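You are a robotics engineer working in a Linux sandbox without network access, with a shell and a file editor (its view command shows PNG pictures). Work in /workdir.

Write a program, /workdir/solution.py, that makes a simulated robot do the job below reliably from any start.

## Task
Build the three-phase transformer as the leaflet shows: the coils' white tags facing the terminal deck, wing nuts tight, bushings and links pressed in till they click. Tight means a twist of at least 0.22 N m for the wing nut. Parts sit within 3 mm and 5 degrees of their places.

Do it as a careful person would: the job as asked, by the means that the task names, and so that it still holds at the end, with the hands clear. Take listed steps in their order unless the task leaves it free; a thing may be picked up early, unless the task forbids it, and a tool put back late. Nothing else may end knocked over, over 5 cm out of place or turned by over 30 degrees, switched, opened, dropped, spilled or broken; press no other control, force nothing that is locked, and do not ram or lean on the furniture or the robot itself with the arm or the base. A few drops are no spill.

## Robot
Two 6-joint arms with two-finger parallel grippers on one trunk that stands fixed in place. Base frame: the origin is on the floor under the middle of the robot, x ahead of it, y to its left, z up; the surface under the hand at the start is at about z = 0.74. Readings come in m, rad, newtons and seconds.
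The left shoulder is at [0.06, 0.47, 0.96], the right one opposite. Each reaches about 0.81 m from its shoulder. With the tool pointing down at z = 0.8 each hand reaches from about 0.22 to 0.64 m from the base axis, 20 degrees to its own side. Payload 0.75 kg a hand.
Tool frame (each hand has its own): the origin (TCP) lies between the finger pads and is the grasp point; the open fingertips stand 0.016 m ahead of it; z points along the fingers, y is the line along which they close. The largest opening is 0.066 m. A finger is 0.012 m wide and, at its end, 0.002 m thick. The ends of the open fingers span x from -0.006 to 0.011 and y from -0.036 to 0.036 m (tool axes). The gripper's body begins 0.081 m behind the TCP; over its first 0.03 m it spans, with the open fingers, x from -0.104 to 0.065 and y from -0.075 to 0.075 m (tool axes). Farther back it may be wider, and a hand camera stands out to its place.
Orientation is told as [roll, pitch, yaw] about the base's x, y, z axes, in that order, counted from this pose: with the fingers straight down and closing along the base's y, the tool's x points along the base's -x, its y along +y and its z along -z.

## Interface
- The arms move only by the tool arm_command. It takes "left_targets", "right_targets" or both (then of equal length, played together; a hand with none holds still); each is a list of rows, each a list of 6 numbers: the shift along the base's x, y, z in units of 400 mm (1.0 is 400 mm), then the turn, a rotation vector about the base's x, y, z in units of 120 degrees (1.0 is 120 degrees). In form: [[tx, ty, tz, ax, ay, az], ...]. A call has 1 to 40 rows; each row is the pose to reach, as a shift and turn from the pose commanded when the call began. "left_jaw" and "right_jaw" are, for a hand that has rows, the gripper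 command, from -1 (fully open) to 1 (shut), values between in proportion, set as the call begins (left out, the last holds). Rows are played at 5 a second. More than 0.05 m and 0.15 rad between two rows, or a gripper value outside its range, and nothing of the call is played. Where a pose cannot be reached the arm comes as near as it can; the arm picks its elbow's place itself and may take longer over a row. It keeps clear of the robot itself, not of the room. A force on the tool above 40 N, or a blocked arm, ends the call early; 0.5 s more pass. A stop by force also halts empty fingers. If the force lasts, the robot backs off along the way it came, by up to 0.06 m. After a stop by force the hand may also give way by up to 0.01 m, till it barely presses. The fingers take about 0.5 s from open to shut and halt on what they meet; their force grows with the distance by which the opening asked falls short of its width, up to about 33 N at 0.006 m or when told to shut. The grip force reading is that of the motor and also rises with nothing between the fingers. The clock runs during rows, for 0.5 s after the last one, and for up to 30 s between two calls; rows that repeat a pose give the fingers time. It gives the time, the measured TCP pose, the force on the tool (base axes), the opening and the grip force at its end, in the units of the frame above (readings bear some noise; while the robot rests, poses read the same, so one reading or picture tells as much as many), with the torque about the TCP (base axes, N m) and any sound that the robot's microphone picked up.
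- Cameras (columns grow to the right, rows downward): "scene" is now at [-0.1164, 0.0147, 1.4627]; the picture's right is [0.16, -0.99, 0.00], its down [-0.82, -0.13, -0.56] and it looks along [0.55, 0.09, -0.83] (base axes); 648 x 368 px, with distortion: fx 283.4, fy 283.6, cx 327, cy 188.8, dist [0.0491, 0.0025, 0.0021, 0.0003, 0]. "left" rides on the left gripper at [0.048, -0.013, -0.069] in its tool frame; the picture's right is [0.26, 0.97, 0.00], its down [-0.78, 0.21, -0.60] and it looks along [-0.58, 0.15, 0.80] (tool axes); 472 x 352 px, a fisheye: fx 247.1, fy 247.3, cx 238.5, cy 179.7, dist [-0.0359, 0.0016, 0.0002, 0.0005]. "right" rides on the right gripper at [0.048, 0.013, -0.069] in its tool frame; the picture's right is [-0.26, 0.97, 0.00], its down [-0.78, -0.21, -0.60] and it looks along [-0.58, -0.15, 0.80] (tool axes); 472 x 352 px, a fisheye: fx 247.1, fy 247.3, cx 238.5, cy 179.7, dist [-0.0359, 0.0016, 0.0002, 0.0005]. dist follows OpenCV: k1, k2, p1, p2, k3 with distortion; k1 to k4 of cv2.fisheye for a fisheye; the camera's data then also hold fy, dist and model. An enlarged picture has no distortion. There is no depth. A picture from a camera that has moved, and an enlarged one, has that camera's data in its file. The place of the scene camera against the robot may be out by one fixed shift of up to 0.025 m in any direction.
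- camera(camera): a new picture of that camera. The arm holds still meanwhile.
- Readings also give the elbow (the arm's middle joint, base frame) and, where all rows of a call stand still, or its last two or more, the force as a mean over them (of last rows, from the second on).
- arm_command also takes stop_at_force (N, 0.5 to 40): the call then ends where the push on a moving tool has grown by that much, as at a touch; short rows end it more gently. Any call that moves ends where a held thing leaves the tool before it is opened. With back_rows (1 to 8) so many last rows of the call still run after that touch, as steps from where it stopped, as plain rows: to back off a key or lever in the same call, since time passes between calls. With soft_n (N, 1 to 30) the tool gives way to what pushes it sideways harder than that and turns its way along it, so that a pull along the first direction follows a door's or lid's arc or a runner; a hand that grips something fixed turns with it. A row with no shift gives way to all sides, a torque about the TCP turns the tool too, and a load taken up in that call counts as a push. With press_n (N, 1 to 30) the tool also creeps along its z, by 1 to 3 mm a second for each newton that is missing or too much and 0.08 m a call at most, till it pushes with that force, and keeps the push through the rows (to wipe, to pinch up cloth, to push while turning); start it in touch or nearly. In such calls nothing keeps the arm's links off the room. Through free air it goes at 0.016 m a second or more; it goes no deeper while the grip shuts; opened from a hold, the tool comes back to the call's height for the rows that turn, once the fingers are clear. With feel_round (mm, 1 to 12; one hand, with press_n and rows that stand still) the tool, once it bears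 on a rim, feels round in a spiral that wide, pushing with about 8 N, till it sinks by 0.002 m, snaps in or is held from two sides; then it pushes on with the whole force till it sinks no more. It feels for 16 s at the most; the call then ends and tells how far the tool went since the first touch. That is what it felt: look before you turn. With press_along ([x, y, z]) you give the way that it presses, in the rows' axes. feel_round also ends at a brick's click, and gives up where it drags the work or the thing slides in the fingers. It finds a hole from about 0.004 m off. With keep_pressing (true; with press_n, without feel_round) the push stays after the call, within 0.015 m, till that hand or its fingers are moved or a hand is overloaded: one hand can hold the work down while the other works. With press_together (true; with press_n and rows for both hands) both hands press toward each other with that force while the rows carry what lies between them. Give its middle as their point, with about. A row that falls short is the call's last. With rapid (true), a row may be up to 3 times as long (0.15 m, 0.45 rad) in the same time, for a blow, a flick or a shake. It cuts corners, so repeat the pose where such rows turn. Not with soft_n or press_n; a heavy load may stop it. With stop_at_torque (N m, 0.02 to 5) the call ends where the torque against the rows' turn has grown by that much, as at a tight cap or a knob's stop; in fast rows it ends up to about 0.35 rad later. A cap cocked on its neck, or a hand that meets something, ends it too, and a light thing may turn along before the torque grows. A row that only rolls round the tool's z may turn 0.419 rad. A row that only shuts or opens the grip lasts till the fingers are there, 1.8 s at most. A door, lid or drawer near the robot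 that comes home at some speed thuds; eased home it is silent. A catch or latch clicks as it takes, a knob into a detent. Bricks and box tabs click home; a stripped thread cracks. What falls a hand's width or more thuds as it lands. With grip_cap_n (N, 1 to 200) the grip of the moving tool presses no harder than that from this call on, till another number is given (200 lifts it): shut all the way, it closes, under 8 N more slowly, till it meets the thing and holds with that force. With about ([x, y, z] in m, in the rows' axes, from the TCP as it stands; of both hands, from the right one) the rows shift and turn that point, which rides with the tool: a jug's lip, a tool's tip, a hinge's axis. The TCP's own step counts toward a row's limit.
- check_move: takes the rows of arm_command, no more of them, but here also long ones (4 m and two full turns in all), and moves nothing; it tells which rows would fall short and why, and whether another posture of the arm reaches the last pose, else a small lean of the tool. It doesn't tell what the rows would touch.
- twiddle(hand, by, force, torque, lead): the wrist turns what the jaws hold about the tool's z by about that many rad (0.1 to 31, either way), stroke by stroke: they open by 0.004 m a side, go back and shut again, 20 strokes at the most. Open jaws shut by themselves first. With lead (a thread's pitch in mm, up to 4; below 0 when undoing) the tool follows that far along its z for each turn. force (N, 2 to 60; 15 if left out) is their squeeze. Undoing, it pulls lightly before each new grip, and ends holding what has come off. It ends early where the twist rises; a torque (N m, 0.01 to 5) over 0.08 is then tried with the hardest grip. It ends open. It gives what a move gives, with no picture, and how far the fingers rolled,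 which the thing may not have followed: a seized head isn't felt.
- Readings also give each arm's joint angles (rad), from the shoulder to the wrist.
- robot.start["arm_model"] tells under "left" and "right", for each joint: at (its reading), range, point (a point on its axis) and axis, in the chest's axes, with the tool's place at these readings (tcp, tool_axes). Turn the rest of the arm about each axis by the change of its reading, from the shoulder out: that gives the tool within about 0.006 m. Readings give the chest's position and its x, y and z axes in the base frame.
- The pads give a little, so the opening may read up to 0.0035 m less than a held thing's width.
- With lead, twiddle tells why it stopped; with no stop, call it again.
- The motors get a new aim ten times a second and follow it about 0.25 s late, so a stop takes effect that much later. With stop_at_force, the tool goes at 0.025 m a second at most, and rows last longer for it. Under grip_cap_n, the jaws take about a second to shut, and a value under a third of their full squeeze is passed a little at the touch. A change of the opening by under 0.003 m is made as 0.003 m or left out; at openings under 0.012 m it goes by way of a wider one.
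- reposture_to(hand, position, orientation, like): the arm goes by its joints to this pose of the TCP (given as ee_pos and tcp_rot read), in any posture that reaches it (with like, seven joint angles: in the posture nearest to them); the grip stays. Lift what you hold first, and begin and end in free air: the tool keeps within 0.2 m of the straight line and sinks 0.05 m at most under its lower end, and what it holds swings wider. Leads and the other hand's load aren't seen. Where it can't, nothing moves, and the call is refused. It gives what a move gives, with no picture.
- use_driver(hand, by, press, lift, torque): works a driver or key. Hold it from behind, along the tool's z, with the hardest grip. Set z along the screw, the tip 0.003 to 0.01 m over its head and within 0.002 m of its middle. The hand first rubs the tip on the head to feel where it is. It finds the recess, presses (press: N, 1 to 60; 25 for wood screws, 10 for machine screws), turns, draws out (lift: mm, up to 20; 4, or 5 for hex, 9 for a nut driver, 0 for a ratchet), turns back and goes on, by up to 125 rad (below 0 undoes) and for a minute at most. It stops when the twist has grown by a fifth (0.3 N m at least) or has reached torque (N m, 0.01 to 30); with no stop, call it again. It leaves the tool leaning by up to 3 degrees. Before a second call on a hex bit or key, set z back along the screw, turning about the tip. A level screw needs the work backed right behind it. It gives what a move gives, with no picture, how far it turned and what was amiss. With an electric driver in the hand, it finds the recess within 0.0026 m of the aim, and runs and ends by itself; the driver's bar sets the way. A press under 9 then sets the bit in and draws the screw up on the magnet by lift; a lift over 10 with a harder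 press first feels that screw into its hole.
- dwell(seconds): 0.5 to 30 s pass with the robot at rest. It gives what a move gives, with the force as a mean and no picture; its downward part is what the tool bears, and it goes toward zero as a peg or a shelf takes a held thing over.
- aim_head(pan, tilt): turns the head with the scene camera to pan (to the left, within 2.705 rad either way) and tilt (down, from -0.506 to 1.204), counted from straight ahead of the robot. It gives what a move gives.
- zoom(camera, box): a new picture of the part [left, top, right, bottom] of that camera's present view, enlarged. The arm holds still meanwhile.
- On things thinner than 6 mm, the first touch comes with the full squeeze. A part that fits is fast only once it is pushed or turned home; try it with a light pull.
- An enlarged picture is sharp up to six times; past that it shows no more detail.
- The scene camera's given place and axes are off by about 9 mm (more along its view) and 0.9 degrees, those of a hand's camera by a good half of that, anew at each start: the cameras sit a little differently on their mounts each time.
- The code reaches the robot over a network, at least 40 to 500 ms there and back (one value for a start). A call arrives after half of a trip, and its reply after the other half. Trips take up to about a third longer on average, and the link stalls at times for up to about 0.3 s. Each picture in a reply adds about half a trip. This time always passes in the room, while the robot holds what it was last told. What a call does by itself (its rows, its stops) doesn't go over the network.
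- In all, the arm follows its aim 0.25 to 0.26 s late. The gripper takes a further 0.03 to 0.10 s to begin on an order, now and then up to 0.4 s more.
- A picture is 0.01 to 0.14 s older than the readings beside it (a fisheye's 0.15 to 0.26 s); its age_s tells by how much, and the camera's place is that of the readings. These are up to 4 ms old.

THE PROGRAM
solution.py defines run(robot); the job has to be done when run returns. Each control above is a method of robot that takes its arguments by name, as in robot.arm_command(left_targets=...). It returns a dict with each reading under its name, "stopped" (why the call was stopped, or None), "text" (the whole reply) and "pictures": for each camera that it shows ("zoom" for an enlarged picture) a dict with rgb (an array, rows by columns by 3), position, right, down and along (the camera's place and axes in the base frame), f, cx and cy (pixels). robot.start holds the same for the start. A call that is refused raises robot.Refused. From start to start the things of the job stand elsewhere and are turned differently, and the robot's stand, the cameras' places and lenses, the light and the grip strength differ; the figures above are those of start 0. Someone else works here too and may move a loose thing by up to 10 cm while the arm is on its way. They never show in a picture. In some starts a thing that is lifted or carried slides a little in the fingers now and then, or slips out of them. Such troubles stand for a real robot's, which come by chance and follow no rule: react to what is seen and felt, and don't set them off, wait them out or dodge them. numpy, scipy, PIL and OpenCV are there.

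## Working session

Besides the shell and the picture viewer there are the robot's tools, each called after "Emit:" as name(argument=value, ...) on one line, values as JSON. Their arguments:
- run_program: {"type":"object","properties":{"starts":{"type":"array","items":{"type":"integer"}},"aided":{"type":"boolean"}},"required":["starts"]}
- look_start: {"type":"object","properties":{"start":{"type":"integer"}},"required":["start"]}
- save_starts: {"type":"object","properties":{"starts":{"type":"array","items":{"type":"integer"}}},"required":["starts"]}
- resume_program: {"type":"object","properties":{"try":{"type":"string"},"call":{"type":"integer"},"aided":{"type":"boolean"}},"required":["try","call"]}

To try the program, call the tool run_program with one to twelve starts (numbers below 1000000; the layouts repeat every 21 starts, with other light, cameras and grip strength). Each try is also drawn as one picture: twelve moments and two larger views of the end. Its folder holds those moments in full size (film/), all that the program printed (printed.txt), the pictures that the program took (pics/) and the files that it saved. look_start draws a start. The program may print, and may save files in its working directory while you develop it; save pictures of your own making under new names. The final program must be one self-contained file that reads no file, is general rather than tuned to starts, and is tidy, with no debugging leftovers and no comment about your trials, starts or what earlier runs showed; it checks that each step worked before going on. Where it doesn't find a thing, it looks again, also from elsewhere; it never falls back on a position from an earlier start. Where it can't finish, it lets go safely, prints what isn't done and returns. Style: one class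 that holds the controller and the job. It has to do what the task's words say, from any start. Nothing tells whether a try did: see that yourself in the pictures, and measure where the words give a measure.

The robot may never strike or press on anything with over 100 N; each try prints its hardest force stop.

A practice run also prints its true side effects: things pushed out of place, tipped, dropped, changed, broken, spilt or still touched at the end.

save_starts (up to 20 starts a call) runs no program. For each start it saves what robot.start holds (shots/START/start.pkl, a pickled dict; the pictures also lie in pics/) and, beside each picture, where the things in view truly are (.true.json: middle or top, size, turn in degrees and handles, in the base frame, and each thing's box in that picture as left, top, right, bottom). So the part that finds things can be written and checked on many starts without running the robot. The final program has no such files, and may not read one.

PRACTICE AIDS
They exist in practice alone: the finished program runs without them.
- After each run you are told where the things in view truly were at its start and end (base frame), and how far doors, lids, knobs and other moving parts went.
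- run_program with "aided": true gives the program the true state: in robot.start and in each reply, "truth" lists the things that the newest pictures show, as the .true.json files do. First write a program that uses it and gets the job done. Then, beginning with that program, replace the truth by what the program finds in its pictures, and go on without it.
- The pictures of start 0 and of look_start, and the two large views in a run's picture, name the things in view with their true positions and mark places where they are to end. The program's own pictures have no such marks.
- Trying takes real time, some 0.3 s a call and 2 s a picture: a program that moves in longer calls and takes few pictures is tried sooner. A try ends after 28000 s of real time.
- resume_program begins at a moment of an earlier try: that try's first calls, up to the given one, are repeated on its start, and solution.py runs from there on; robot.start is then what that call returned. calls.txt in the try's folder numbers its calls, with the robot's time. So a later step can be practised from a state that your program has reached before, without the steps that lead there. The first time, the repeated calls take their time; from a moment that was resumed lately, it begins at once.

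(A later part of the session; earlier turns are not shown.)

```bash
cd /workdir; cat src/raking.py
```

```text
    # ------------------------------------------------------------ raking parts out from behind the base

    def behind_base(self, part):
        x, y, _ = apply(inverse(self.base), middle_of(part))
        return 0.03 < x < 0.14 and abs(y) < 0.13

    def rake_room(self, arm, hold, tool, things):
        """How clear of these things the hand stays, with a bushing held at this pose for a rake."""
        cost, load = awkwardness(arm.hand, tool), apply(hold, skin_of("bushing", 0.004))
        if np.isinf(cost):
            return -np.inf
        return min(self.room(arm, solve_arm(arm.hand, tool), 0.024, things, 0.01, load)) - 0.001 * cost

    def wriggle(self, arm, hold, tool, things, spread, enough):
        """Turn the tool a little about the rake's tip if that gives it more room; returns the room and the pose."""
        tip, q = apply(tool @ hold, RAKE_TIP), solve_arm(arm.hand, tool)
        room = self.rake_room(arm, hold, tool, things)
        for twist in self.random.normal(0, spread, (24, 3)):
            turned = nudged(tool, np.r_[0, 0, 0, twist], tip)
            if room < enough and np.abs(solve_arm(arm.hand, turned) - q).max() < 7 * spread:
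                room, tool = max((room, tool), (self.rake_room(arm, hold, turned, things), turned), key=lambda pair: pair[0])
        return room, tool

    def rake_exit(self, arm, hold, tool, things):
        """Tool poses that raise the rake from here into free air; None if there is no such way."""
        tools = [tool]
        while len(tools) < 24:
            room, tool = self.wriggle(arm, hold, pose(0.007 * Z) @ tools[-1], things, 0.035, 0.008 if len(tools) > 4 else 0.002)
            tools.append(tool)
            if room < SNUG or room > 0.007 and len(tools) > 5:
                break
        return np.array(tools) if room > 0.002 else None

    def rake_offers(self, arm, hold, part, ahead, things):
        """Some tool poses that have the rake's tip in the part's bore, or else beyond the part: room and pose of each."""
        points = apply(part.where, skin_of(part.kind, 0.004)) - middle_of(part)
        yaw, tilt, roll, beyond = self.random.uniform((-np.pi, 0, -np.pi, 0.006), (np.pi, 1, np.pi, 0.016), (60000, 4)).T
        beyond -= (points @ ahead)[np.abs(points @ np.cross(Z, ahead)) < 0.005].min()
        tips = middle_of(part) - np.outer(beyond, ahead) * (part.kind not in WALLS or abs(part.where[2, 2]) < 0.9)
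        tips[:, 2] = np.maximum(tips[:, 2] + points[:, 2].max() - 0.014, TABLE + 0.006)
        tools = pose(tips, aimed(yaw, tilt) @ spin(2, roll)) @ pose(-RAKE_TIP) @ inverse(hold)
        offers = [(self.rake_room(arm, hold, tool, things), tool) for tool in tools[np.isfinite(awkwardness(arm.hand, tools))][:1200]]
        for spread, count in ((0.14, 20), (0.09, 14), (0.05, 10), (0.025, 8)):
            offers.sort(key=lambda offer: -offer[0])
            offers = [self.wriggle(arm, hold, tool, things, spread, 0.003) for _, tool in offers[:count]]
        return [offer for offer in offers if offer[0] > SNUG]

    def plan_rake(self, part, things, hands):
        """The best stroke that draws the part along behind the base, by any of these arms with these holds; or None."""
        moves = []
        for arm, hold in hands:
            way = (apply(self.base, (0.07, -0.17 * SIDE[arm.hand], 0)) - middle_of(part)) * [1, 1, 0]
            shifts = pose(np.arange(0, min(np.linalg.norm(way), 0.16), 0.008)[:, None] * unit(way))
            free = self.table_room(part, shifts @ part.where, things[len(self.fixtures) + 1:]) > 0
            rooms = [things + [(SHAPES[part.kind], shift @ part.where)] for shift in shifts]
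            for least, take in self.rake_offers(arm, hold, part, unit(way), rooms[0]):
                path = [take]
                while len(path) < len(shifts) and free[len(path)]:
                    room, tool = self.wriggle(arm, hold, shifts[1] @ path[-1], rooms[len(path)], 0.03, 0.002)
                    if room < SNUG:
                        break
                    least, path = min(least, room), path + [tool]
                entry, leaving = (self.rake_exit(arm, hold, path[i], rooms[i]) for i in (0, len(path) - 1))
                if len(path) > 3 and entry is not None and leaving is not None:
                    moves.append(SimpleNamespace(cost=5.5 - 0.12 * len(path) - 150 * min(least, 0.002), part=part, arm=arm,
                                                 take=take, grip=None, width=0.024, release=None, way="rake", hold=hold,
                                                 stroke=shifts[len(path) - 1, :3, 3], entry=entry[::-1],
                                                 path=np.array(path), leaving=leaving))
        return min(moves, key=lambda move: move.cost, default=None)

    def fetch_rake(self, arm, hold):
        """Take a bushing into this hand so that it sits as the hold says; returns the move that would put it back."""
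        others = np.abs(grips_of("bushing").tools @ hold - pose()).max((1, 2)) > 1e-6
        for _ in range(6):
            self.level_parts()
            stop = self.station("bushing", pose((0.4, -0.25 * SIDE[arm.hand], 0.95), spin(0, np.pi)),
                                release=SimpleNamespace(cost=0.0))
            stop.costs[[other is not arm for other in self.arms]] = stop.costs[..., others] = np.inf
            stop.least = stop.costs.min(1)
            move = min(filter(None, (self.plan(part, [stop]) for part in self.loose("bushing"))),
                       key=lambda move: move.cost, default=None)
            require(move, "there is no bushing to rake with")
            self.make_room(move.arm)
            if move.release is None:
                self.carry_out(move)
            elif self.pick(move):
                move.end, move.put = move.part.where, move.part.where @ inverse(arm.grip)
                return move
        raise RuntimeError("no bushing could be taken to rake with")

    def rake(self, move):
        """Bring the rake down into the part or beyond it, draw it along and raise it again."""
        arm, part = move.arm, move.part
        hover = min(int((SHAPES[part.kind].reach + 0.012) / 0.007), 3)
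        require(self.travel(arm, solve_arm(arm.hand, move.entry[0]), 0.008), "no way to the part")
        self.follow(arm, list(solve_arm(arm.hand, move.entry[:-hover])))
        found = self.sight_part(arm, part, 0.008)
        change = (middle_of(SimpleNamespace(kind=part.kind, where=found.where)) - middle_of(part)) * [1, 1, 0]
        shift = pose(change * (found.score > 0.5 and np.linalg.norm(change) < 0.008))
        self.settle(arm, shift @ move.entry[-hover - 1], 0.0015)
        for tools in [move.entry[-hover:], *np.array_split(move.path, len(move.path) // 3), move.leaving]:
            if self.follow(arm, list(solve_arm(arm.hand, shift @ tools))):
                self.hoist(arm, 0.03)
                break

    def rake_out(self, move):
        """Draw a part out from behind the base with a bushing for a rake, and put the bushing back."""
        arm, kind, place = move.arm, move.part.kind, middle_of(move.part)
        part, back, stroke = move.part, self.fetch_rake(arm, move.hold), np.zeros(3)
        for _ in range(8):
            self.forget(part)
            self.look_down(arm, place + stroke / 2, (0.07, 0.08 + abs(stroke[1]) / 2, 0.03))
            require(not self.missing(kind), "the part is not where it was thought to be")
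            self.level_parts()
            part = min(self.loose(kind), key=lambda other: np.linalg.norm(middle_of(other) - place))
            require(self.sight_load(arm), "the rake does not sit right in the fingers")
            move = self.behind_base(part) and self.plan_rake(part, self.things(part), [(arm, arm.grip)])
            if not move:
                break
            self.rake(move)
            place, stroke = middle_of(part), move.stroke
        self.set_down(back)
```

```bash
cd /workdir; cat src/planning.py
```

```text
    # ------------------------------------------------------------ planning

    def open_seats(self, kinds=KIT):
        return [place for place in self.seats if place.kind in kinds and not any(p.seat is place for p in self.parts)]

    def station(self, kind, where, rise=LIFT, copies=None, release=None):
        """What every grip of each arm costs with such a part at this pose and raised by so much; reach alone, as yet."""
        tools = where @ (KIT[kind].copies if copies is None else copies)[:, None] @ grips_of(kind).tools
        costs = np.array([awkwardness(hand, tools) + awkwardness(hand, pose(rise * Z) @ tools) for hand in SIDE]) / 2
        burdens = np.array([burden(arm, kind, tools) for arm in self.arms])
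        costs += 0.3 * burdens if release or rise < HOVER else np.where(burdens < LIFTABLE, burdens, np.inf)
        costs = np.where(tools[..., 2, 2] < -0.2, costs + (release.cost if release else 0), np.inf)
        return SimpleNamespace(where=where, rise=rise, release=release, tools=tools, costs=costs, least=costs.min(1),
                               checked=set())

    def seat_stations(self, place):
        return [self.station(place.kind, pose(way.gap * Z) @ self.base @ way.where, place.rise + HOVER - way.gap,
                             place.copies, way) for way in place.releases]

    def threaded(self, part):
        """Whether the part is on its limb, stud or pin already, and turned about right."""
        if part.perch is None:
            return False
        error = inverse(self.base @ part.perch.where) @ part.where
        return error[2, 3] < part.perch.mouth - 0.002 and (part.kind not in COILS or error[0, 0] > 0.85)

    def lift_for(self, part):
        """How far the part has to rise before it can be moved on."""
        if part.perch is None:
            return LIFT
        return max((self.base @ part.perch.where - part.where)[2, 3] + part.perch.rise, 0) + HOVER

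    def crowding(self, arm, things, tool, width, rise=LIFT):
        """The cost of how near the hand comes to things as it closes in, lets go or lifts there."""
        least = 0.007
        stops = [(tool @ pose(-back * Z), min(width + 0.008, WIDEST)) for back in (0, 0.02, STAND_OFF)]
        stops += [(pose(height * Z) @ tool, width) for height in np.linspace(0, rise, int(rise / 0.025) + 2)[1:]]
        for stop, opening in stops:
            least, above = self.room(arm, solve_arm(arm.hand, stop), opening, things, least)
            if least < 0 or above < -0.0005 or np.isinf(awkwardness(arm.hand, stop, 0.05)):
                return np.inf
        return 2.5 * (1 - least / 0.007) ** 2

    def cheapest(self, part, ways):
        """The first move of the cheapest of these chains of stations, or None."""
        grips, things = grips_of(part.kind), self.things(part)
        extra = grips.costs + self.doubts[part.kind]
        while True:
            legs = [[a.least + b.least + extra for a, b in zip(way, way[1:])] for way in ways]
            totals = [sum(leg.min() + RELAY_COST for leg in way) for way in legs]
            ways = [way for way, total in zip(ways, totals) if total < np.inf]
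            if not ways:
                return None
            legs = [leg for leg, total in zip(legs, totals) if total < np.inf]
            best = int(np.argmin([total for total in totals if total < np.inf]))
            chosen, settled = [], True
            for i, leg in enumerate(legs[best]):
                side, grip = np.unravel_index(np.argmin(leg), leg.shape)
                for place in ways[best][i:i + 2]:
                    copy = np.argmin(place.costs[side, :, grip])
                    arm, tool, width = self.arms[side], place.tools[copy, grip], grips.widths[grip]
                    chosen.append((arm, tool, grip))
                    if (side, copy, grip) not in place.checked:
                        place.checked.add((side, copy, grip))
                        place.costs[side, copy, grip] += self.crowding(arm, things, tool, width, place.rise)
                        place.least[side, grip], settled = place.costs[side, :, grip].min(), False
            if settled:
                (arm, take, grip), end = chosen[0], ways[best][1]
                return SimpleNamespace(cost=min(totals), part=part, arm=arm, take=take, put=chosen[1][1], grip=grip,
                                       width=grips.widths[grip], aside=0.0, end=end.where, release=end.release, stroke=None)

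    def table_room(self, part, ends, things):
        """How far the part would lie from these things and from the table's edge, at each of many poses."""
        free = self.top.copy()
        for body, where in things:
            cv2.fillConvexPoly(free, cv2.convexHull(cells_of(apply(where, body.corners))[:, ::-1]), 0)
        cells = cells_of(skin_of(part.kind, 0.012) @ np.swapaxes(ends[..., :3, :3], -1, -2) + ends[..., None, :3, 3])
        return cv2.distanceTransform(free, cv2.DIST_L2, 3)[cells[..., 0], cells[..., 1]].min(-1) * CELL

    def landings(self, part, lie, yaws, effort=lambda ends: 0.0):
        """Some poses, unlike each other, in which the part has room to lie this way on the table, and their costs."""
        grid = np.array(list(product(np.arange(0.28, 0.57, 0.02), np.arange(-0.56, 0.57, 0.02), yaws)))
        centred = pose(-apply(lie, SHAPES[part.kind].middle) * [1, 1, 0]) @ grounded(part.kind, lie)
        ends = pose(grid * [1, 1, 0], spin(2, grid[:, 2])) @ centred
        room = self.table_room(part, ends, self.things(part) + self.reserved)
        costs = 25 * np.maximum(0.07 - room, 0) + np.abs(grid[:, :2] - (0.4, 0)).sum(1) + effort(ends)
        costs[(room < 0.012) | (np.linalg.norm(grid[:, :2] - middle_of(part)[:2], axis=1) < 0.04)] = np.inf
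        found = []
        while len(found) < min(6 * len(yaws), 72) and costs.min() < np.inf:
            best = np.argmin(costs)
            found.append((costs[best], ends[best]))
            apart = grid - grid[best]
            costs[(np.linalg.norm(apart[:, :2], axis=1) < 0.1) & (np.abs(wrap(apart[:, 2])) < 0.4)] = np.inf
        return found

    def plan(self, part, goals):
        """How to bring the part to one of these stations or, by way of the table, nearer; None if there is no way."""
        start = self.station(part.kind, part.where, 0.001 if self.threaded(part) else self.lift_for(part))
        direct = self.cheapest(part, [(start, goal) for goal in goals])
        if self.threaded(part) or direct and direct.cost < 2 * RELAY_COST:
            return direct
        relays, upended = [], part.kind in COILS and part.where[2, 2] < -0.5
        for up in [-X] if upended else KIT[part.kind].ups:
            if upended or up[2] > 0.9 or ((part.where @ KIT[part.kind].copies)[:, 2, :3] @ up).max() > 0.9:
                yaws = np.arange(0, 2 * np.pi / (len(KIT[part.kind].copies) if up[2] > 0.9 else 1) - 0.01, np.pi / 6)
                relays += [self.station(part.kind, end) for _, end in self.landings(part, resting(part.kind, up, Z, 0.0), yaws)]
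        if upended:
            return self.cheapest(part, list(product([start], relays)))
        return self.cheapest(part, [(start, goal) for goal in goals] + list(product([start], relays, goals)))

    def rough_offers(self, arm, part, by_wall):
        """Many tool poses of any slant that pinch the part, or a hollow part's wall: cost, pose and width of each."""
        top, count, tools = apply(part.where, SHAPES[part.kind].corners)[:, 2].max(), 40000, np.zeros((0, 4, 4))
        for _ in range(25):
            yaw, roll, tilt = self.random.uniform((-np.pi, -0.6, -1.3), (np.pi, 0.6, 1.3), (count, 3)).T
            axes = spin(2, yaw) @ spin(0, roll) @ spin(1, tilt) @ DOWN
            pads = middle_of(part) + self.random.uniform(-0.012, 0.012, (count, 3))
            pads += axes[:, :, 1] * self.random.choice((-1, 1), (count, 1)) * by_wall * WALLS.get(part.kind, 0)
            pads[:, 2] = self.random.uniform(max(top - 0.02, TABLE + 0.003), top, count)
            drawn = pose(pads - axes @ (0.0025, 0, 0.01), axes)
            tools = np.concatenate([tools, drawn[np.isfinite(awkwardness(arm.hand, drawn))]])
            if len(tools) > 6000:
                break
        offers = []
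        for batch in np.split(tools, np.arange(500, len(tools), 500)):
            batch, widths, costs = rough_pinches(batch, part, 0.014 if by_wall else 1)
            costs += (awkwardness(arm.hand, batch) + awkwardness(arm.hand, pose(LIFT * Z) @ batch)) / 2 + by_wall
            loads = burden(arm, part.kind, batch)
            costs += np.where(loads < (1 if part.kind == "yoke" else 2.5), 0.5 * loads, np.inf)
            offers += [offer for offer in zip(costs, batch, widths) if offer[0] < np.inf]
        return sorted(offers, key=lambda offer: offer[0])

    def rough_grip(self, part, things):
        """The best grip that can take the part from among these things, or None; closing may drag the part aside."""
        best, itself = SimpleNamespace(cost=np.inf), [(SHAPES[part.kind], part.where)]
        for by_wall, arm in product((False, True)[:1 + (part.kind in WALLS)], self.arms):
            offers = self.rough_offers(arm, part, by_wall) if best.cost > 3 * by_wall else []
            for (cost, tool, width), aside in product(offers, ASIDES):
                cost, tool, span = cost + 60 * abs(aside), tool @ pose(aside * Y), width + 2 * abs(aside)
                if cost >= best.cost or span > 0.0595:
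                    continue
                touch = -min(self.room(arm, solve_arm(arm.hand, tool), min(span + 0.008, WIDEST), itself, 0.001))
                if touch < (0.0035 if by_wall else 0.0005):
                    cost += 500 * max(touch, 0) + self.crowding(arm, things, tool, span)
                    if cost < best.cost:
                        best = SimpleNamespace(cost=cost, part=part, arm=arm, take=tool, grip=None, width=width,
                                               aside=aside, release=None, stroke=None)
        return best if best.cost < np.inf else None

    def choose_spot(self, move, lie):
        """Complete a move that ends on the table, with the part lying this way; None if there is no room.

        Where the shoulder cannot raise the part, the move is left to the other joints.
        """
        part, arm, things = move.part, move.arm, self.things(move.part)
        hold = inverse(part.where) @ move.take @ pose(-move.aside * Y)
        shoulder = solve_arm(arm.hand, move.take)[1] if burden(arm, part.kind, move.take) >= 1 else -np.inf

        def effort(ends):
            puts = ends @ hold
            costs = (awkwardness(arm.hand, puts) + awkwardness(arm.hand, pose(LIFT * Z) @ puts)) / 2
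            return np.where(solve_arm(arm.hand, puts)[:, 1] > shoulder, costs + burden(arm, part.kind, puts), np.inf)

        goals = np.min([goal.least for goal in self.seat_stations(self.open_seats([part.kind])[0])], 0)
        offers, least = [], np.inf
        for cost, end in self.landings(part, lie, np.arange(24) * np.pi / 12, effort):
            onward = self.station(part.kind, end).least
            offers.append((cost + min((onward + goals).min(), 2 * RELAY_COST + onward.min(), 4 * RELAY_COST), end))
        for cost, end in sorted(offers, key=lambda offer: offer[0]):
            if cost < least:
                cost += self.crowding(arm, things, pose(0.001 * Z) @ end @ hold, move.width)
                if cost < least:
                    least, move.end, move.put = cost, end, end @ hold
        return move if least < np.inf else None

    def pressing_offers(self, arm, part):
        """Many tool poses that set both fingertips on the part's flat top: cost, pose and opening of each."""
        body, middle, count = SHAPES[part.kind], middle_of(part), 60000
        corners = apply(part.where, body.corners)
        spots = self.random.uniform(corners.min(0), corners.max(0), (count, 3))
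        spots[:, 2] = corners[:, 2].max()
        yaw, tilt, openings = self.random.uniform((-np.pi, -1.2, 0.004), (np.pi, 1.2, 0.045), (count, 3)).T
        axes = aimed(yaw, tilt)
        edges = np.where(tilt[:, None] > 0, (0.0075, 0, 0.016), (-0.0025, 0, 0.016))
        tools = pose(spots + 0.002 * Z - np.einsum("nij,nj->ni", axes, edges), axes)
        costs = awkwardness(arm.hand, tools) + 40 * np.linalg.norm((spots - middle)[:, :2], axis=1) - 15 * openings
        costs += 8 * np.maximum(np.abs(tilt) - 0.7, 0) + 2
        good, margin = np.nonzero(np.isfinite(costs))[0], 0.007 if part.kind == "yoke" else 0.003
        for side, probe in product((-0.5, 0.5), (X, -X, Y, -Y)):
            tips = spots[good] + side * openings[good, None] * axes[good, :, 1] + margin * probe - 0.0015 * Z
            good = good[hidden(middle + 5 * Z, tips, body, part.where, 0.0)]
        return zip(costs[good], tools[good], openings[good])

    @staticmethod
    def hooking_offers(arm, part):
        """Tool poses that put the fingertips into an upright coil: cost, pose and opening of each."""
        if part.kind not in COILS + ("inner",) or abs(part.where[2, 2]) < 0.9:
            return []
        hooks, turns = hooks_of(part.kind), np.arange(72) * np.pi / 36
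        tools = pose(middle_of(part) - SHAPES[part.kind].middle[2] * Z, spin(2, turns))[:, None] @ hooks.tools
        costs = awkwardness(arm.hand, tools) + hooks.costs
        return zip(costs.ravel(), tools.reshape(-1, 4, 4), np.tile(hooks.widths, len(turns)))

    @staticmethod
    def towing_offers(arm, part):
        """Tool poses that grip the yoke anywhere along its length: cost, pose and width of each."""
        if part.kind != "yoke" or abs(part.where[2, 2]) < 0.9:
            return []
        grips, along = grips_of("yoke"), np.arange(-6, 7) * 0.012
        tools = (resting("yoke", Z, middle_of(part), heading_of(part.where))
                 @ pose(np.outer(along, X))[:, None] @ grips.tools)
        costs = awkwardness(arm.hand, tools) + 12 * np.abs(along)[:, None] + 3 * np.maximum(0.6 + tools[..., 2, 2], 0)
        return zip(costs.ravel(), tools.reshape(-1, 4, 4), np.tile(grips.widths, len(along)))

    def remoteness(self, part, things):
        """For shifts of the part on a centimetre grid: how much sliding is then left before it lies handy."""
        shifts = np.stack(np.meshgrid(SLIDE_GRID, SLIDE_GRID, [0.0], indexing="ij"), -1)[:, :, 0]
        fixed, room = (self.table_room(part, pose(shifts) @ part.where, these) for these in (things, self.things(part)))
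        reach = np.min([np.linalg.norm((middle_of(part) + shifts - SHOULDER[hand])[..., :2], axis=-1) for hand in SIDE], 0)
        toll = np.where(fixed > 0, np.where(room > 0.004, 0.01, 0.025), 1.0)
        left = 6 * np.maximum(reach - (0.47 if part.kind == "yoke" else 0.55), 0) + 4 * np.maximum(0.03 - room, 0) + toll
        for _ in SLIDE_GRID:
            left = np.minimum(left, cv2.erode(left, cv2.getStructuringElement(cv2.MORPH_CROSS, (3, 3))) + toll)
        return left

    def plan_slide(self, part, things):
        """The best way to slide the part between these things toward a handier place, or None."""
        strokes = spin(2, np.arange(24) * np.pi / 12)[:, None, :, 0] * np.arange(16)[:, None] * 0.01
        room = self.table_room(part, pose(strokes) @ part.where, things)
        cells = ((strokes[..., :2] - SLIDE_GRID[0]) / 0.01).round().astype(int)
        left = self.remoteness(part, self.standing(part))[cells[..., 0], cells[..., 1]]
        moves, itself = [], [(SHAPES[part.kind], part.where)]
        for way, source in (("tow", self.towing_offers), ("hook", self.hooking_offers), ("press", self.pressing_offers)):
            offers = sorted(((*offer, arm) for arm in self.arms for offer in source(arm, part) if offer[0] < np.inf),
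                            key=lambda offer: offer[0])
            enough = len(moves) + 12
            for cost, tool, opening, arm in offers[:600]:
                wide = opening + 0.008 * (way == "tow")
                cost += self.crowding(arm, things, tool, max(wide - 0.008, 0))
                if np.isinf(cost) or self.room(arm, solve_arm(arm.hand, tool), wide, itself, 0.001)[0] < 0:
                    continue
                fine = (room >= min(room[0, 0], 0.006)) & np.isfinite(awkwardness(arm.hand, pose(strokes) @ tool))
                fine[:, 9:] &= way != "press"
                while True:
                    gains = (left[0, 0] - left) * np.logical_and.accumulate(fine, 1)
                    heading, last = np.unravel_index(np.argmax(gains), gains.shape)
                    clear = [self.room(arm, q, wide, things, 0.002)[0] > 0
                             for q in solve_arm(arm.hand, pose(strokes[heading, 1:last + 1]) @ tool)]
                    if all(clear):
                        break
                    fine[heading, 1 + clear.index(False)] = False
                moves.append(SimpleNamespace(cost=cost + 3.5 - 12 * gains.max(), gain=gains.max(), part=part, arm=arm,
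                                             take=tool, grip=None, width=opening, release=None, way=way,
                                             stroke=strokes[heading, last]))
                if len(moves) == enough:
                    break
        return min((move for move in moves if move.gain > 0.015), key=lambda move: move.cost, default=None)

    def standing(self, part):
        """The things that are not to be moved out of this part's way."""
        movable = [p.where for p in self.loose() if p.kind != "rest" and p.perch is None]
        return [thing for thing in self.things(part) if not any(thing[1] is where for where in movable)]

    def free_up(self, part, things):
        """The best move that lifts or slides the part from among these things to a roomier place, or None."""
        lift = self.rough_grip(part, things)
        lies = [part.where]
        if part.kind == "yoke" and abs(part.where[2, 2]) < 0.7:
            lies = [part.where @ pose(rotation=spin(0, angle)) for angle in (0.9, -0.9)]
        lift = lift and next(filter(None, (self.choose_spot(lift, lie) for lie in lies)), None)
        heavy = lift and abs(part.where[2, 2]) > 0.9 and (part.kind == "yoke" or burden(lift.arm, part.kind, lift.take) > LIFTABLE)
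        if part.perch or lift and lift.cost < 3 and not heavy:
            return lift
        slid = self.plan_slide(part, things)
        move = slid if slid and (not lift or slid.cost < lift.cost or heavy) else lift
        if (not move or move.cost > 3.5) and self.behind_base(part) and any(p is not part for p in self.loose("bushing")):
            return self.plan_rake(part, things, list(product(self.arms, RAKE_HOLDS))) or move
        return move

    def plan_shift(self, part, depth=2):
        """A move that takes the part to a roomy place, or else one that clears a part out of its way; or None."""
        move = self.free_up(part, self.things(part))
        wanted = None if move and move.cost < 4.5 or depth == 0 else self.free_up(part, self.standing(part))
        if not wanted or move and move.cost < wanted.cost + 0.7:
            return move
        shifts = [pose()] if wanted.stroke is None else pose(np.linspace(0, wanted.stroke, 12))
        others = [p for p in self.loose() if p is not part and p.kind != "rest" and p.perch is None]
        for shift, other in product(shifts, others):
            thing, tools = [(SHAPES[other.kind], other.where)], shift @ wanted.take @ pose(np.outer((0, -STAND_OFF), Z))
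            if (any(self.room(wanted.arm, q, wanted.width + 0.008, thing, 0.004)[0] < 0.003
                    for q in solve_arm(wanted.arm.hand, tools))
                    or wanted.stroke is not None and self.table_room(part, shift @ part.where, thing) < 0.008):
                self.reserved = [(SHAPES[part.kind], ahead @ part.where) for ahead in shifts]
                clearing, self.reserved = self.plan_shift(other, depth - 1), []
                return clearing or move
        return move

    def level_parts(self):
        for part in self.loose():
            part.where = part.where if part.perch else settled(part.kind, part.where)

    def next_move(self, place):
        """The best move toward filling this seat, or None."""
        self.level_parts()
        parts = [part for part in self.loose() if part.perch is place] or self.loose(place.kind)
        moves = [move for move in (self.plan(part, self.seat_stations(place)) for part in parts) if move]
        moves = moves or [move for move in (self.plan_shift(part) for part in parts if not self.threaded(part)) if move]
        return min(moves, key=lambda move: move.cost, default=None)

    def hemmed_in(self, part):
        """Whether the parts that go onto the base before this one would make it hard to take."""
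        order = [place.kind for place in self.seats]
        coming = [(SHAPES[place.kind], self.base @ place.where) for place in self.seats[:order.index(part.kind)]]
        if np.linalg.norm(middle_of(part) - self.base[:3, 3]) > 0.2:
            return False
        later = self.rough_grip(part, self.fixtures + [(BASE, self.base)] + coming)
        return later is None or later.cost > 3
```

```bash
cd /workdir; cat src/handling.py; cat src/consts.py
```

```text
    # ------------------------------------------------------------ picking up

    def sight_part(self, arm, part, radius):
        """Fit a loose part to a picture from the hand."""
        body, others, where = SHAPES[part.kind], self.blockers(part), part.where
        view = self.hand_view(arm, (apply(where, body.corners)[:, None] + (radius + 0.004) * CUBE).reshape(-1, 3))
        shifts = list(pose(spin(2, np.arange(6) * np.pi / 3) @ X * 0.4 * radius)) + [pose()]
        level = [(refine([view], body, start, lie, belief((8, 8, 0.3), (0.1, 0.1, 15)), others, (24, 16, 12, 8, 6)), lie)
                 for lie in rocked(part.kind, where, (-0.2, 0.0, 0.2))
                 for start in [slide(view, body, lie, radius, others)[0]] + [shift @ lie for shift in shifts]]
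        reaches = (6, 4, 3, 3) if part.kind == "yoke" else (12, 8, 6, 4, 3)
        return max((fit_part([view], part.kind, fit.where, lie, belief((8, 8, 2), (2, 2, 15)), others, reaches)
                    for fit, lie in sorted(level, key=lambda entry: -entry[0].score)[:3]), key=lambda fit: fit.score)

    def sight_load(self, arm):
        """Find how the held part sits in the fingers; False if the pictures don't show it there."""
        kind, body = arm.held.kind, SHAPES[arm.held.kind]
        frame = apply(self.tool(arm) @ arm.grip, body.middle + (body.corners - body.middle) * 1.3)
        views = [self.hand_view(arm, frame)] + ([self.scene_view(frame)] if kind == "yoke" else [])
        tool, others = self.tool(arm), self.blockers(arm.held)
        expected, reaches = tool @ arm.grip, (20, 14, 10, 7, 5, 4, 3)

        def fits_from(starts, pitch):
            prior = belief((4, 1, 4), (2, pitch, 2), tool[:3, :3])
            return [fit_part(views, kind, start, expected, prior, others, reaches) for start in starts]

        def merit(fit):
            return fit.score - 0.6 * abs(turn_of(inverse(expected) @ fit.where) @ arm.grip[1, :3]) * (fit.score < 0.8)

        starts = [expected] + [slide(view, body, expected, 0.008, others)[0] for view in views]
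        fits = fits_from(starts, 10) + fits_from(starts, 0.1)
        if max(map(merit, fits)) < 0.55:
            swung = [nudged(expected, np.r_[0, 0, 0, angle * tool[:3, 1]], apply(tool, 0.008 * Z))
                     for angle in (-0.5, -0.25, 0.25, 0.5)]
            fits += fits_from([slide(views[0], body, where, 0.008, others)[0] for where in swung], 10)
        best = max(fits, key=lambda fit: fit.score)
        found = best if best.where[:3, 2] @ expected[:3, 2] < 0 else max(fits, key=merit)
        unmoved = np.abs(apply(found.where - expected, body.corners)).max() < 0.002
        if found.where[:3, 2] @ expected[:3, 2] < 0 or found.score < (0.3 if unmoved else 0.4):
            return False
        arm.grip = inverse(tool) @ found.where
        return True

    def open_from(self, arm, tool, width, part):
        """Open the fingers wider than the width, by as much as the things round this tool pose leave room for."""
        spare = self.room(arm, solve_arm(arm.hand, tool), min(width + 0.008, WIDEST), self.things(part), 0.008)[0]
        self.set_jaws(arm, min(width + 0.008 + max(spare, 0), WIDEST))

    def hoist(self, arm, height):
        """Raise the tool by that much."""
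        top = self.tool(arm)[2, 3] + height
        for _ in range(3):
            if self.tool(arm)[2, 3] < top - 0.006:
                self.glide(arm, pose((top - self.tool(arm)[2, 3]) * Z) @ self.tool(arm), 0.008)
        require(self.tool(arm)[2, 3] > top - 0.012, "the hand did not rise")

    def approach(self, move):
        """Bring the fingers to the part by sight; returns the tool's goal, or None if the plan does not fit how it lies."""
        arm, part, planned = move.arm, move.part, move.part.where
        middle = middle_of(part)
        require(self.travel(arm, solve_arm(arm.hand, move.take @ pose(-STAND_OFF * Z))), "no way to the part")
        for radius, back in ((0.015, 0.02), (0.004, 0.0)):
            found = self.sight_part(arm, part, radius)
            if found.score < (0.4 if back else 0.15):
                self.phantoms.append(part)
                self.look_round(arm, part)
                return None
            part.where = found.where if found.score > 0.4 else part.where
            change = offset(part.where, planned, middle)
            if move.grip is None and part.kind in TURNED and abs(planned[2, 2]) > 0.9:
                change[5] = 0.0
            if (np.abs(change) > (0.007, 0.007, 0.007, 0.3, 0.3, 0.15)).any():
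                return None
            goal = nudged(move.take, change * [1, 1, 1, 0, 0, 1], middle)
            require(self.glide(arm, goal @ pose(-back * Z), 0.008), "the hand was stopped on its way in")
        return goal

    def look_round(self, arm, part):
        """Seek a part that does not lie as was thought in a wider picture from the hand."""
        self.forget(part)
        self.gather([self.hand_view(arm, middle_of(part) + CUBE * (0.09, 0.09, 0.03))])
        require(not self.missing(part.kind), "the part is not where it was thought to be")

    def find_again(self, arm, part, expected, radius):
        """Note where a part lies that the hand has just left."""
        part.where = expected
        found = self.sight_part(arm, part, radius)
        part.where = found.where
        if found.score < 0.4:
            self.look_round(arm, part)

    def slide_along(self, move):
        """Slide a part over the table, leading by as much as the soft arm lags."""
        arm, part, weight = move.arm, move.part, WEIGHTS.get(move.part.kind, 0.0)
        force = (10 + 0.8 * weight) * (move.way == "press")
        if move.way == "tow":
            self.open_from(arm, move.take, move.width, part)
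        else:
            self.set_jaws(arm, move.width)
        goal = self.approach(move)
        if goal is None:
            return
        if move.way != "tow":
            goal = pose(-0.002 * Z) @ goal
        self.glide(arm, goal, touching=True)
        if move.way == "tow":
            self.set_jaws(arm, 0.0)
        aim, lead, drag = np.zeros(3), np.zeros(3), 0.2 * (force + weight) * unit(move.stroke)
        for step in [*np.linspace(0, move.stroke, int(np.linalg.norm(move.stroke) / 0.009) + 2), move.stroke]:
            path, aim = solve_arm(arm.hand, pose(np.linspace(aim, step + lead, 4)[1:]) @ goal), step + lead
            pull = drag @ jacobian(arm.hand, path[0])[:3] / STIFFNESS * step.any()
            stopped = self.follow(arm, list(path + pull), press=force, touching=True, rest=0)
            lag = step + (goal - self.tool(arm))[:3, 3]
            lead += 0.7 * lag * [1, 1, 0]
            if stopped or not -0.011 < lag[2] < 0.007 or np.linalg.norm(lead) > 0.06:
                break
        for share in (1.0, 0.0):
            self.follow(arm, [self.joints(arm)], press=share * force + 0.01, touching=True)
        moved = pose((self.tool(arm) - goal)[:3, 3] * [1, 1, 0])
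        if move.way == "tow":
            self.set_jaws(arm, move.width + 0.01)
        self.hoist(arm, 0.025 + max(-self.height(arm, goal), 0))
        self.back_off(arm)
        self.find_again(arm, part, moved @ part.where, 0.025)

    def pick(self, move):
        """Take and lift a part as planned; False if it lies otherwise than the plan thought."""
        arm, part, planned = move.arm, move.part, move.part.where
        middle = SHAPES[part.kind].middle
        self.open_from(arm, move.take, move.width + 2 * abs(move.aside), part)
        goal = self.approach(move)
        if goal is None:
            return False
        if np.linalg.norm((goal - self.tool(arm))[:3, 3]) > 0.003:
            self.glide(arm, goal, touching=True)
        grip, wanted = inverse(self.tool(arm)) @ part.where, inverse(move.take @ pose(-move.aside * Y)) @ planned
        grip[1, 3] += (apply(wanted, middle) - apply(grip, middle))[1]
        self.set_jaws(arm, 0.0)
        slack = 0.005 if move.grip is None else 0.0
        require(max(move.width - 0.0045 - slack, 0.002) < arm.opening < move.width + 0.003 + slack, "the grip is not sound")
        if part.kind == "yoke" and (arm.opening < 0.022) == (abs(part.where[2, 2]) > 0.7):
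            part.where = resting("yoke", Y if arm.opening < 0.022 else Z, middle_of(part), heading_of(part.where))
            raise RuntimeError("by its width it lies on another face than was thought")
        arm.held, arm.grip, arm.hold = part, grip, arm.opening
        if not self.threaded(part):
            self.hoist(arm, self.lift_for(part))
        part.perch = None
        require(self.sight_load(arm) or move.release is None, "the part does not sit right in the fingers")
        return True

    # ------------------------------------------------------------ setting down

    @staticmethod
    def tool_for(arm, where, tool, copies):
        """The tool pose near the given one that brings the held part to this pose, or to one that looks the same."""
        twist = (inverse(where) @ tool @ arm.grip)[:2, :2]
        yaw, step = np.arctan2(twist[1, 0] - twist[0, 1], np.trace(twist)), 2 * np.pi / len(copies)
        yaw = yaw if len(copies) > 2 else np.round(yaw / step) * step
        return where @ pose(rotation=spin(2, yaw)) @ inverse(arm.grip)

    def let_go(self, arm):
        """Open the fingers and draw back along them."""
        part, tool = arm.held, self.tool(arm)
        part.where, arm.held = tool @ arm.grip, None
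        self.open_from(arm, tool, arm.opening + 0.002, part)
        self.back_off(arm)

    def back_off(self, arm):
        return any(self.glide(arm, self.tool(arm) @ pose(-share * STAND_OFF * Z), 0.008) for share in (1, 0.6))

    def set_down(self, move):
        """Put the held part on the table where the plan wants it."""
        arm, part = move.arm, move.part
        goal = self.tool_for(arm, move.end, move.put, KIT[part.kind].copies)
        if np.isinf(self.crowding(arm, self.things(part), pose(0.003 * Z) @ goal, move.width)):
            goal = move.put
        hover, now = solve_arm(arm.hand, pose(LIFT * Z) @ goal), self.joints(arm)
        if hover[1] < now[1] and self.overtaxed(arm, now, 0.3):
            hover = shoulder_held(arm.hand, hover, now[1])
        require(self.travel(arm, hover), "no way to the free place")
        self.sight_load(arm)
        lowest = apply(goal @ arm.grip, SHAPES[part.kind].corners)[:, 2].min() - TABLE
        goal = pose(-min(lowest, self.room(arm, solve_arm(arm.hand, goal), arm.opening, [], 0.001)[1] + 0.001) * Z) @ goal
        self.glide(arm, pose(0.006 * Z) @ goal)
        self.glide(arm, pose(-0.001 * Z) @ goal, 0.003, touching=True)
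        strayed = (self.tool(arm) - goal)[:3, 3] * [1, 1, 0]
        self.let_go(arm)
        end = move.end
        if part.kind == "yoke" and 0.4 < abs(end[2, 2]) < 0.9:
            end = resting("yoke", Z, apply(end, SHAPES["yoke"].middle), heading_of(end))
        self.find_again(arm, part, pose(strayed) @ end, 0.015)

    def put_away(self, arm):
        """Get rid of what the hand holds by putting it on a free place, upright or the way it hangs."""
        part = arm.held
        part.where = self.tool(arm) @ arm.grip
        move = SimpleNamespace(part=part, arm=arm, take=self.tool(arm), width=arm.opening, aside=0.0)
        ups = [spin(2, yaw) @ up for up in KIT[part.kind].ups for yaw in np.arange(24) * np.pi / 12
               if yaw == 0 or part.kind in TURNED or np.isclose(yaw, np.pi)]
        ups.sort(key=lambda up: -up @ part.where[2, :3])
        lies = [resting(part.kind, up, Z, 0.0) for up in ups[:3]]
        require(any(self.choose_spot(move, lie) for lie in lies + [part.where]), "no room to put the part down")
        self.set_down(move)

    def lower(self, arm):
        """Bring what the hand holds straight down on whatever lies under it, and let it go there."""
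        tool, things, load = self.tool(arm), self.things(), apply(arm.grip, skin_of(arm.held.kind))
        for depth in np.arange(0, 0.4, 0.003):
            below = solve_arm(arm.hand, pose(-depth * Z) @ tool)
            if min(self.room(arm, below, arm.opening, things, 0.001, load)) < -0.002:
                break
        self.glide(arm, pose(-depth * Z) @ tool, 0.006, touching=True)
        self.let_go(arm)

ROW_UNITS = np.array([0.4] * 3 + [np.radians(120)] * 3)
WEIGHTS = {"yoke": 6.3, "inner": 2.0, "green": 2.7, "yellow": 2.7, "red": 2.7}
SHOULDER_STRENGTH, LIFTABLE = 12.2, 0.75
TIGHT = 0.45
STAND_OFF, LIFT, HOVER = 0.045, 0.035, 0.012
PARKED = {hand: solve_arm(hand, pose((0.22, -side * 0.55, 1.12), DOWN)) for hand, side in SIDE.items()}
RELAY_COST = 2.5
SNUG = -0.0025
ASIDES = (0.0, 0.012, -0.012, 0.024, -0.024)
SLIDE_GRID = np.arange(-32, 33) * 0.01
CUBE = np.array(list(product((-1, 1), repeat=3)))
COILS = ("green", "yellow", "red")
WALLS = {"ring": 0.0208, "inner": 0.0165, **dict.fromkeys(COILS, 0.0248)}
TURNED = COILS + ("ring", "inner", "bushing")
HALF_TURN = [pose(), pose(rotation=spin(2, np.pi))]
UPENDED = pose(0.056 * Z, spin(0, np.pi))
ROUND = [pose(rotation=spin(2, angle)) for angle in np.arange(24) * np.pi / 12]


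def kind_of(count, paint, ups, copies):
    """How many the kit holds, the paint to seek, the ways it can lie (its own direction that is up), its symmetry."""
    return SimpleNamespace(count=count, paint=PAINTS.index(paint), ups=ups, copies=np.array(copies))


KIT = {**{paint: kind_of(1, paint, [Z, Y, -Z], [pose()]) for paint in COILS},
       "inner": kind_of(3, "copper", [Z, Y], ROUND), "ring": kind_of(3, "tan", [Z], ROUND),
       "rest": kind_of(1, "tan", [Z], HALF_TURN), "link": kind_of(2, "blue", [Y, X, -Z], HALF_TURN),
       "bushing": kind_of(3, "white", [Y, Z], ROUND), "nut": kind_of(2, "brass", [Y, Z], HALF_TURN),
       "yoke": kind_of(1, "grey", [Z, Y], HALF_TURN)}


def burden(arm, kind, tools):
    """What it costs to lift this kind of part with the tool at these poses; from 1 on the shoulder may be too weak."""
    moments = strain(solve_arm(arm.hand, tools), WEIGHTS.get(kind, 0.0))
    return np.maximum(moments - arm.strength + 1.2, 0) * (kind in WEIGHTS)


def require(condition, trouble):
    if not condition:
        raise RuntimeError(trouble)
```

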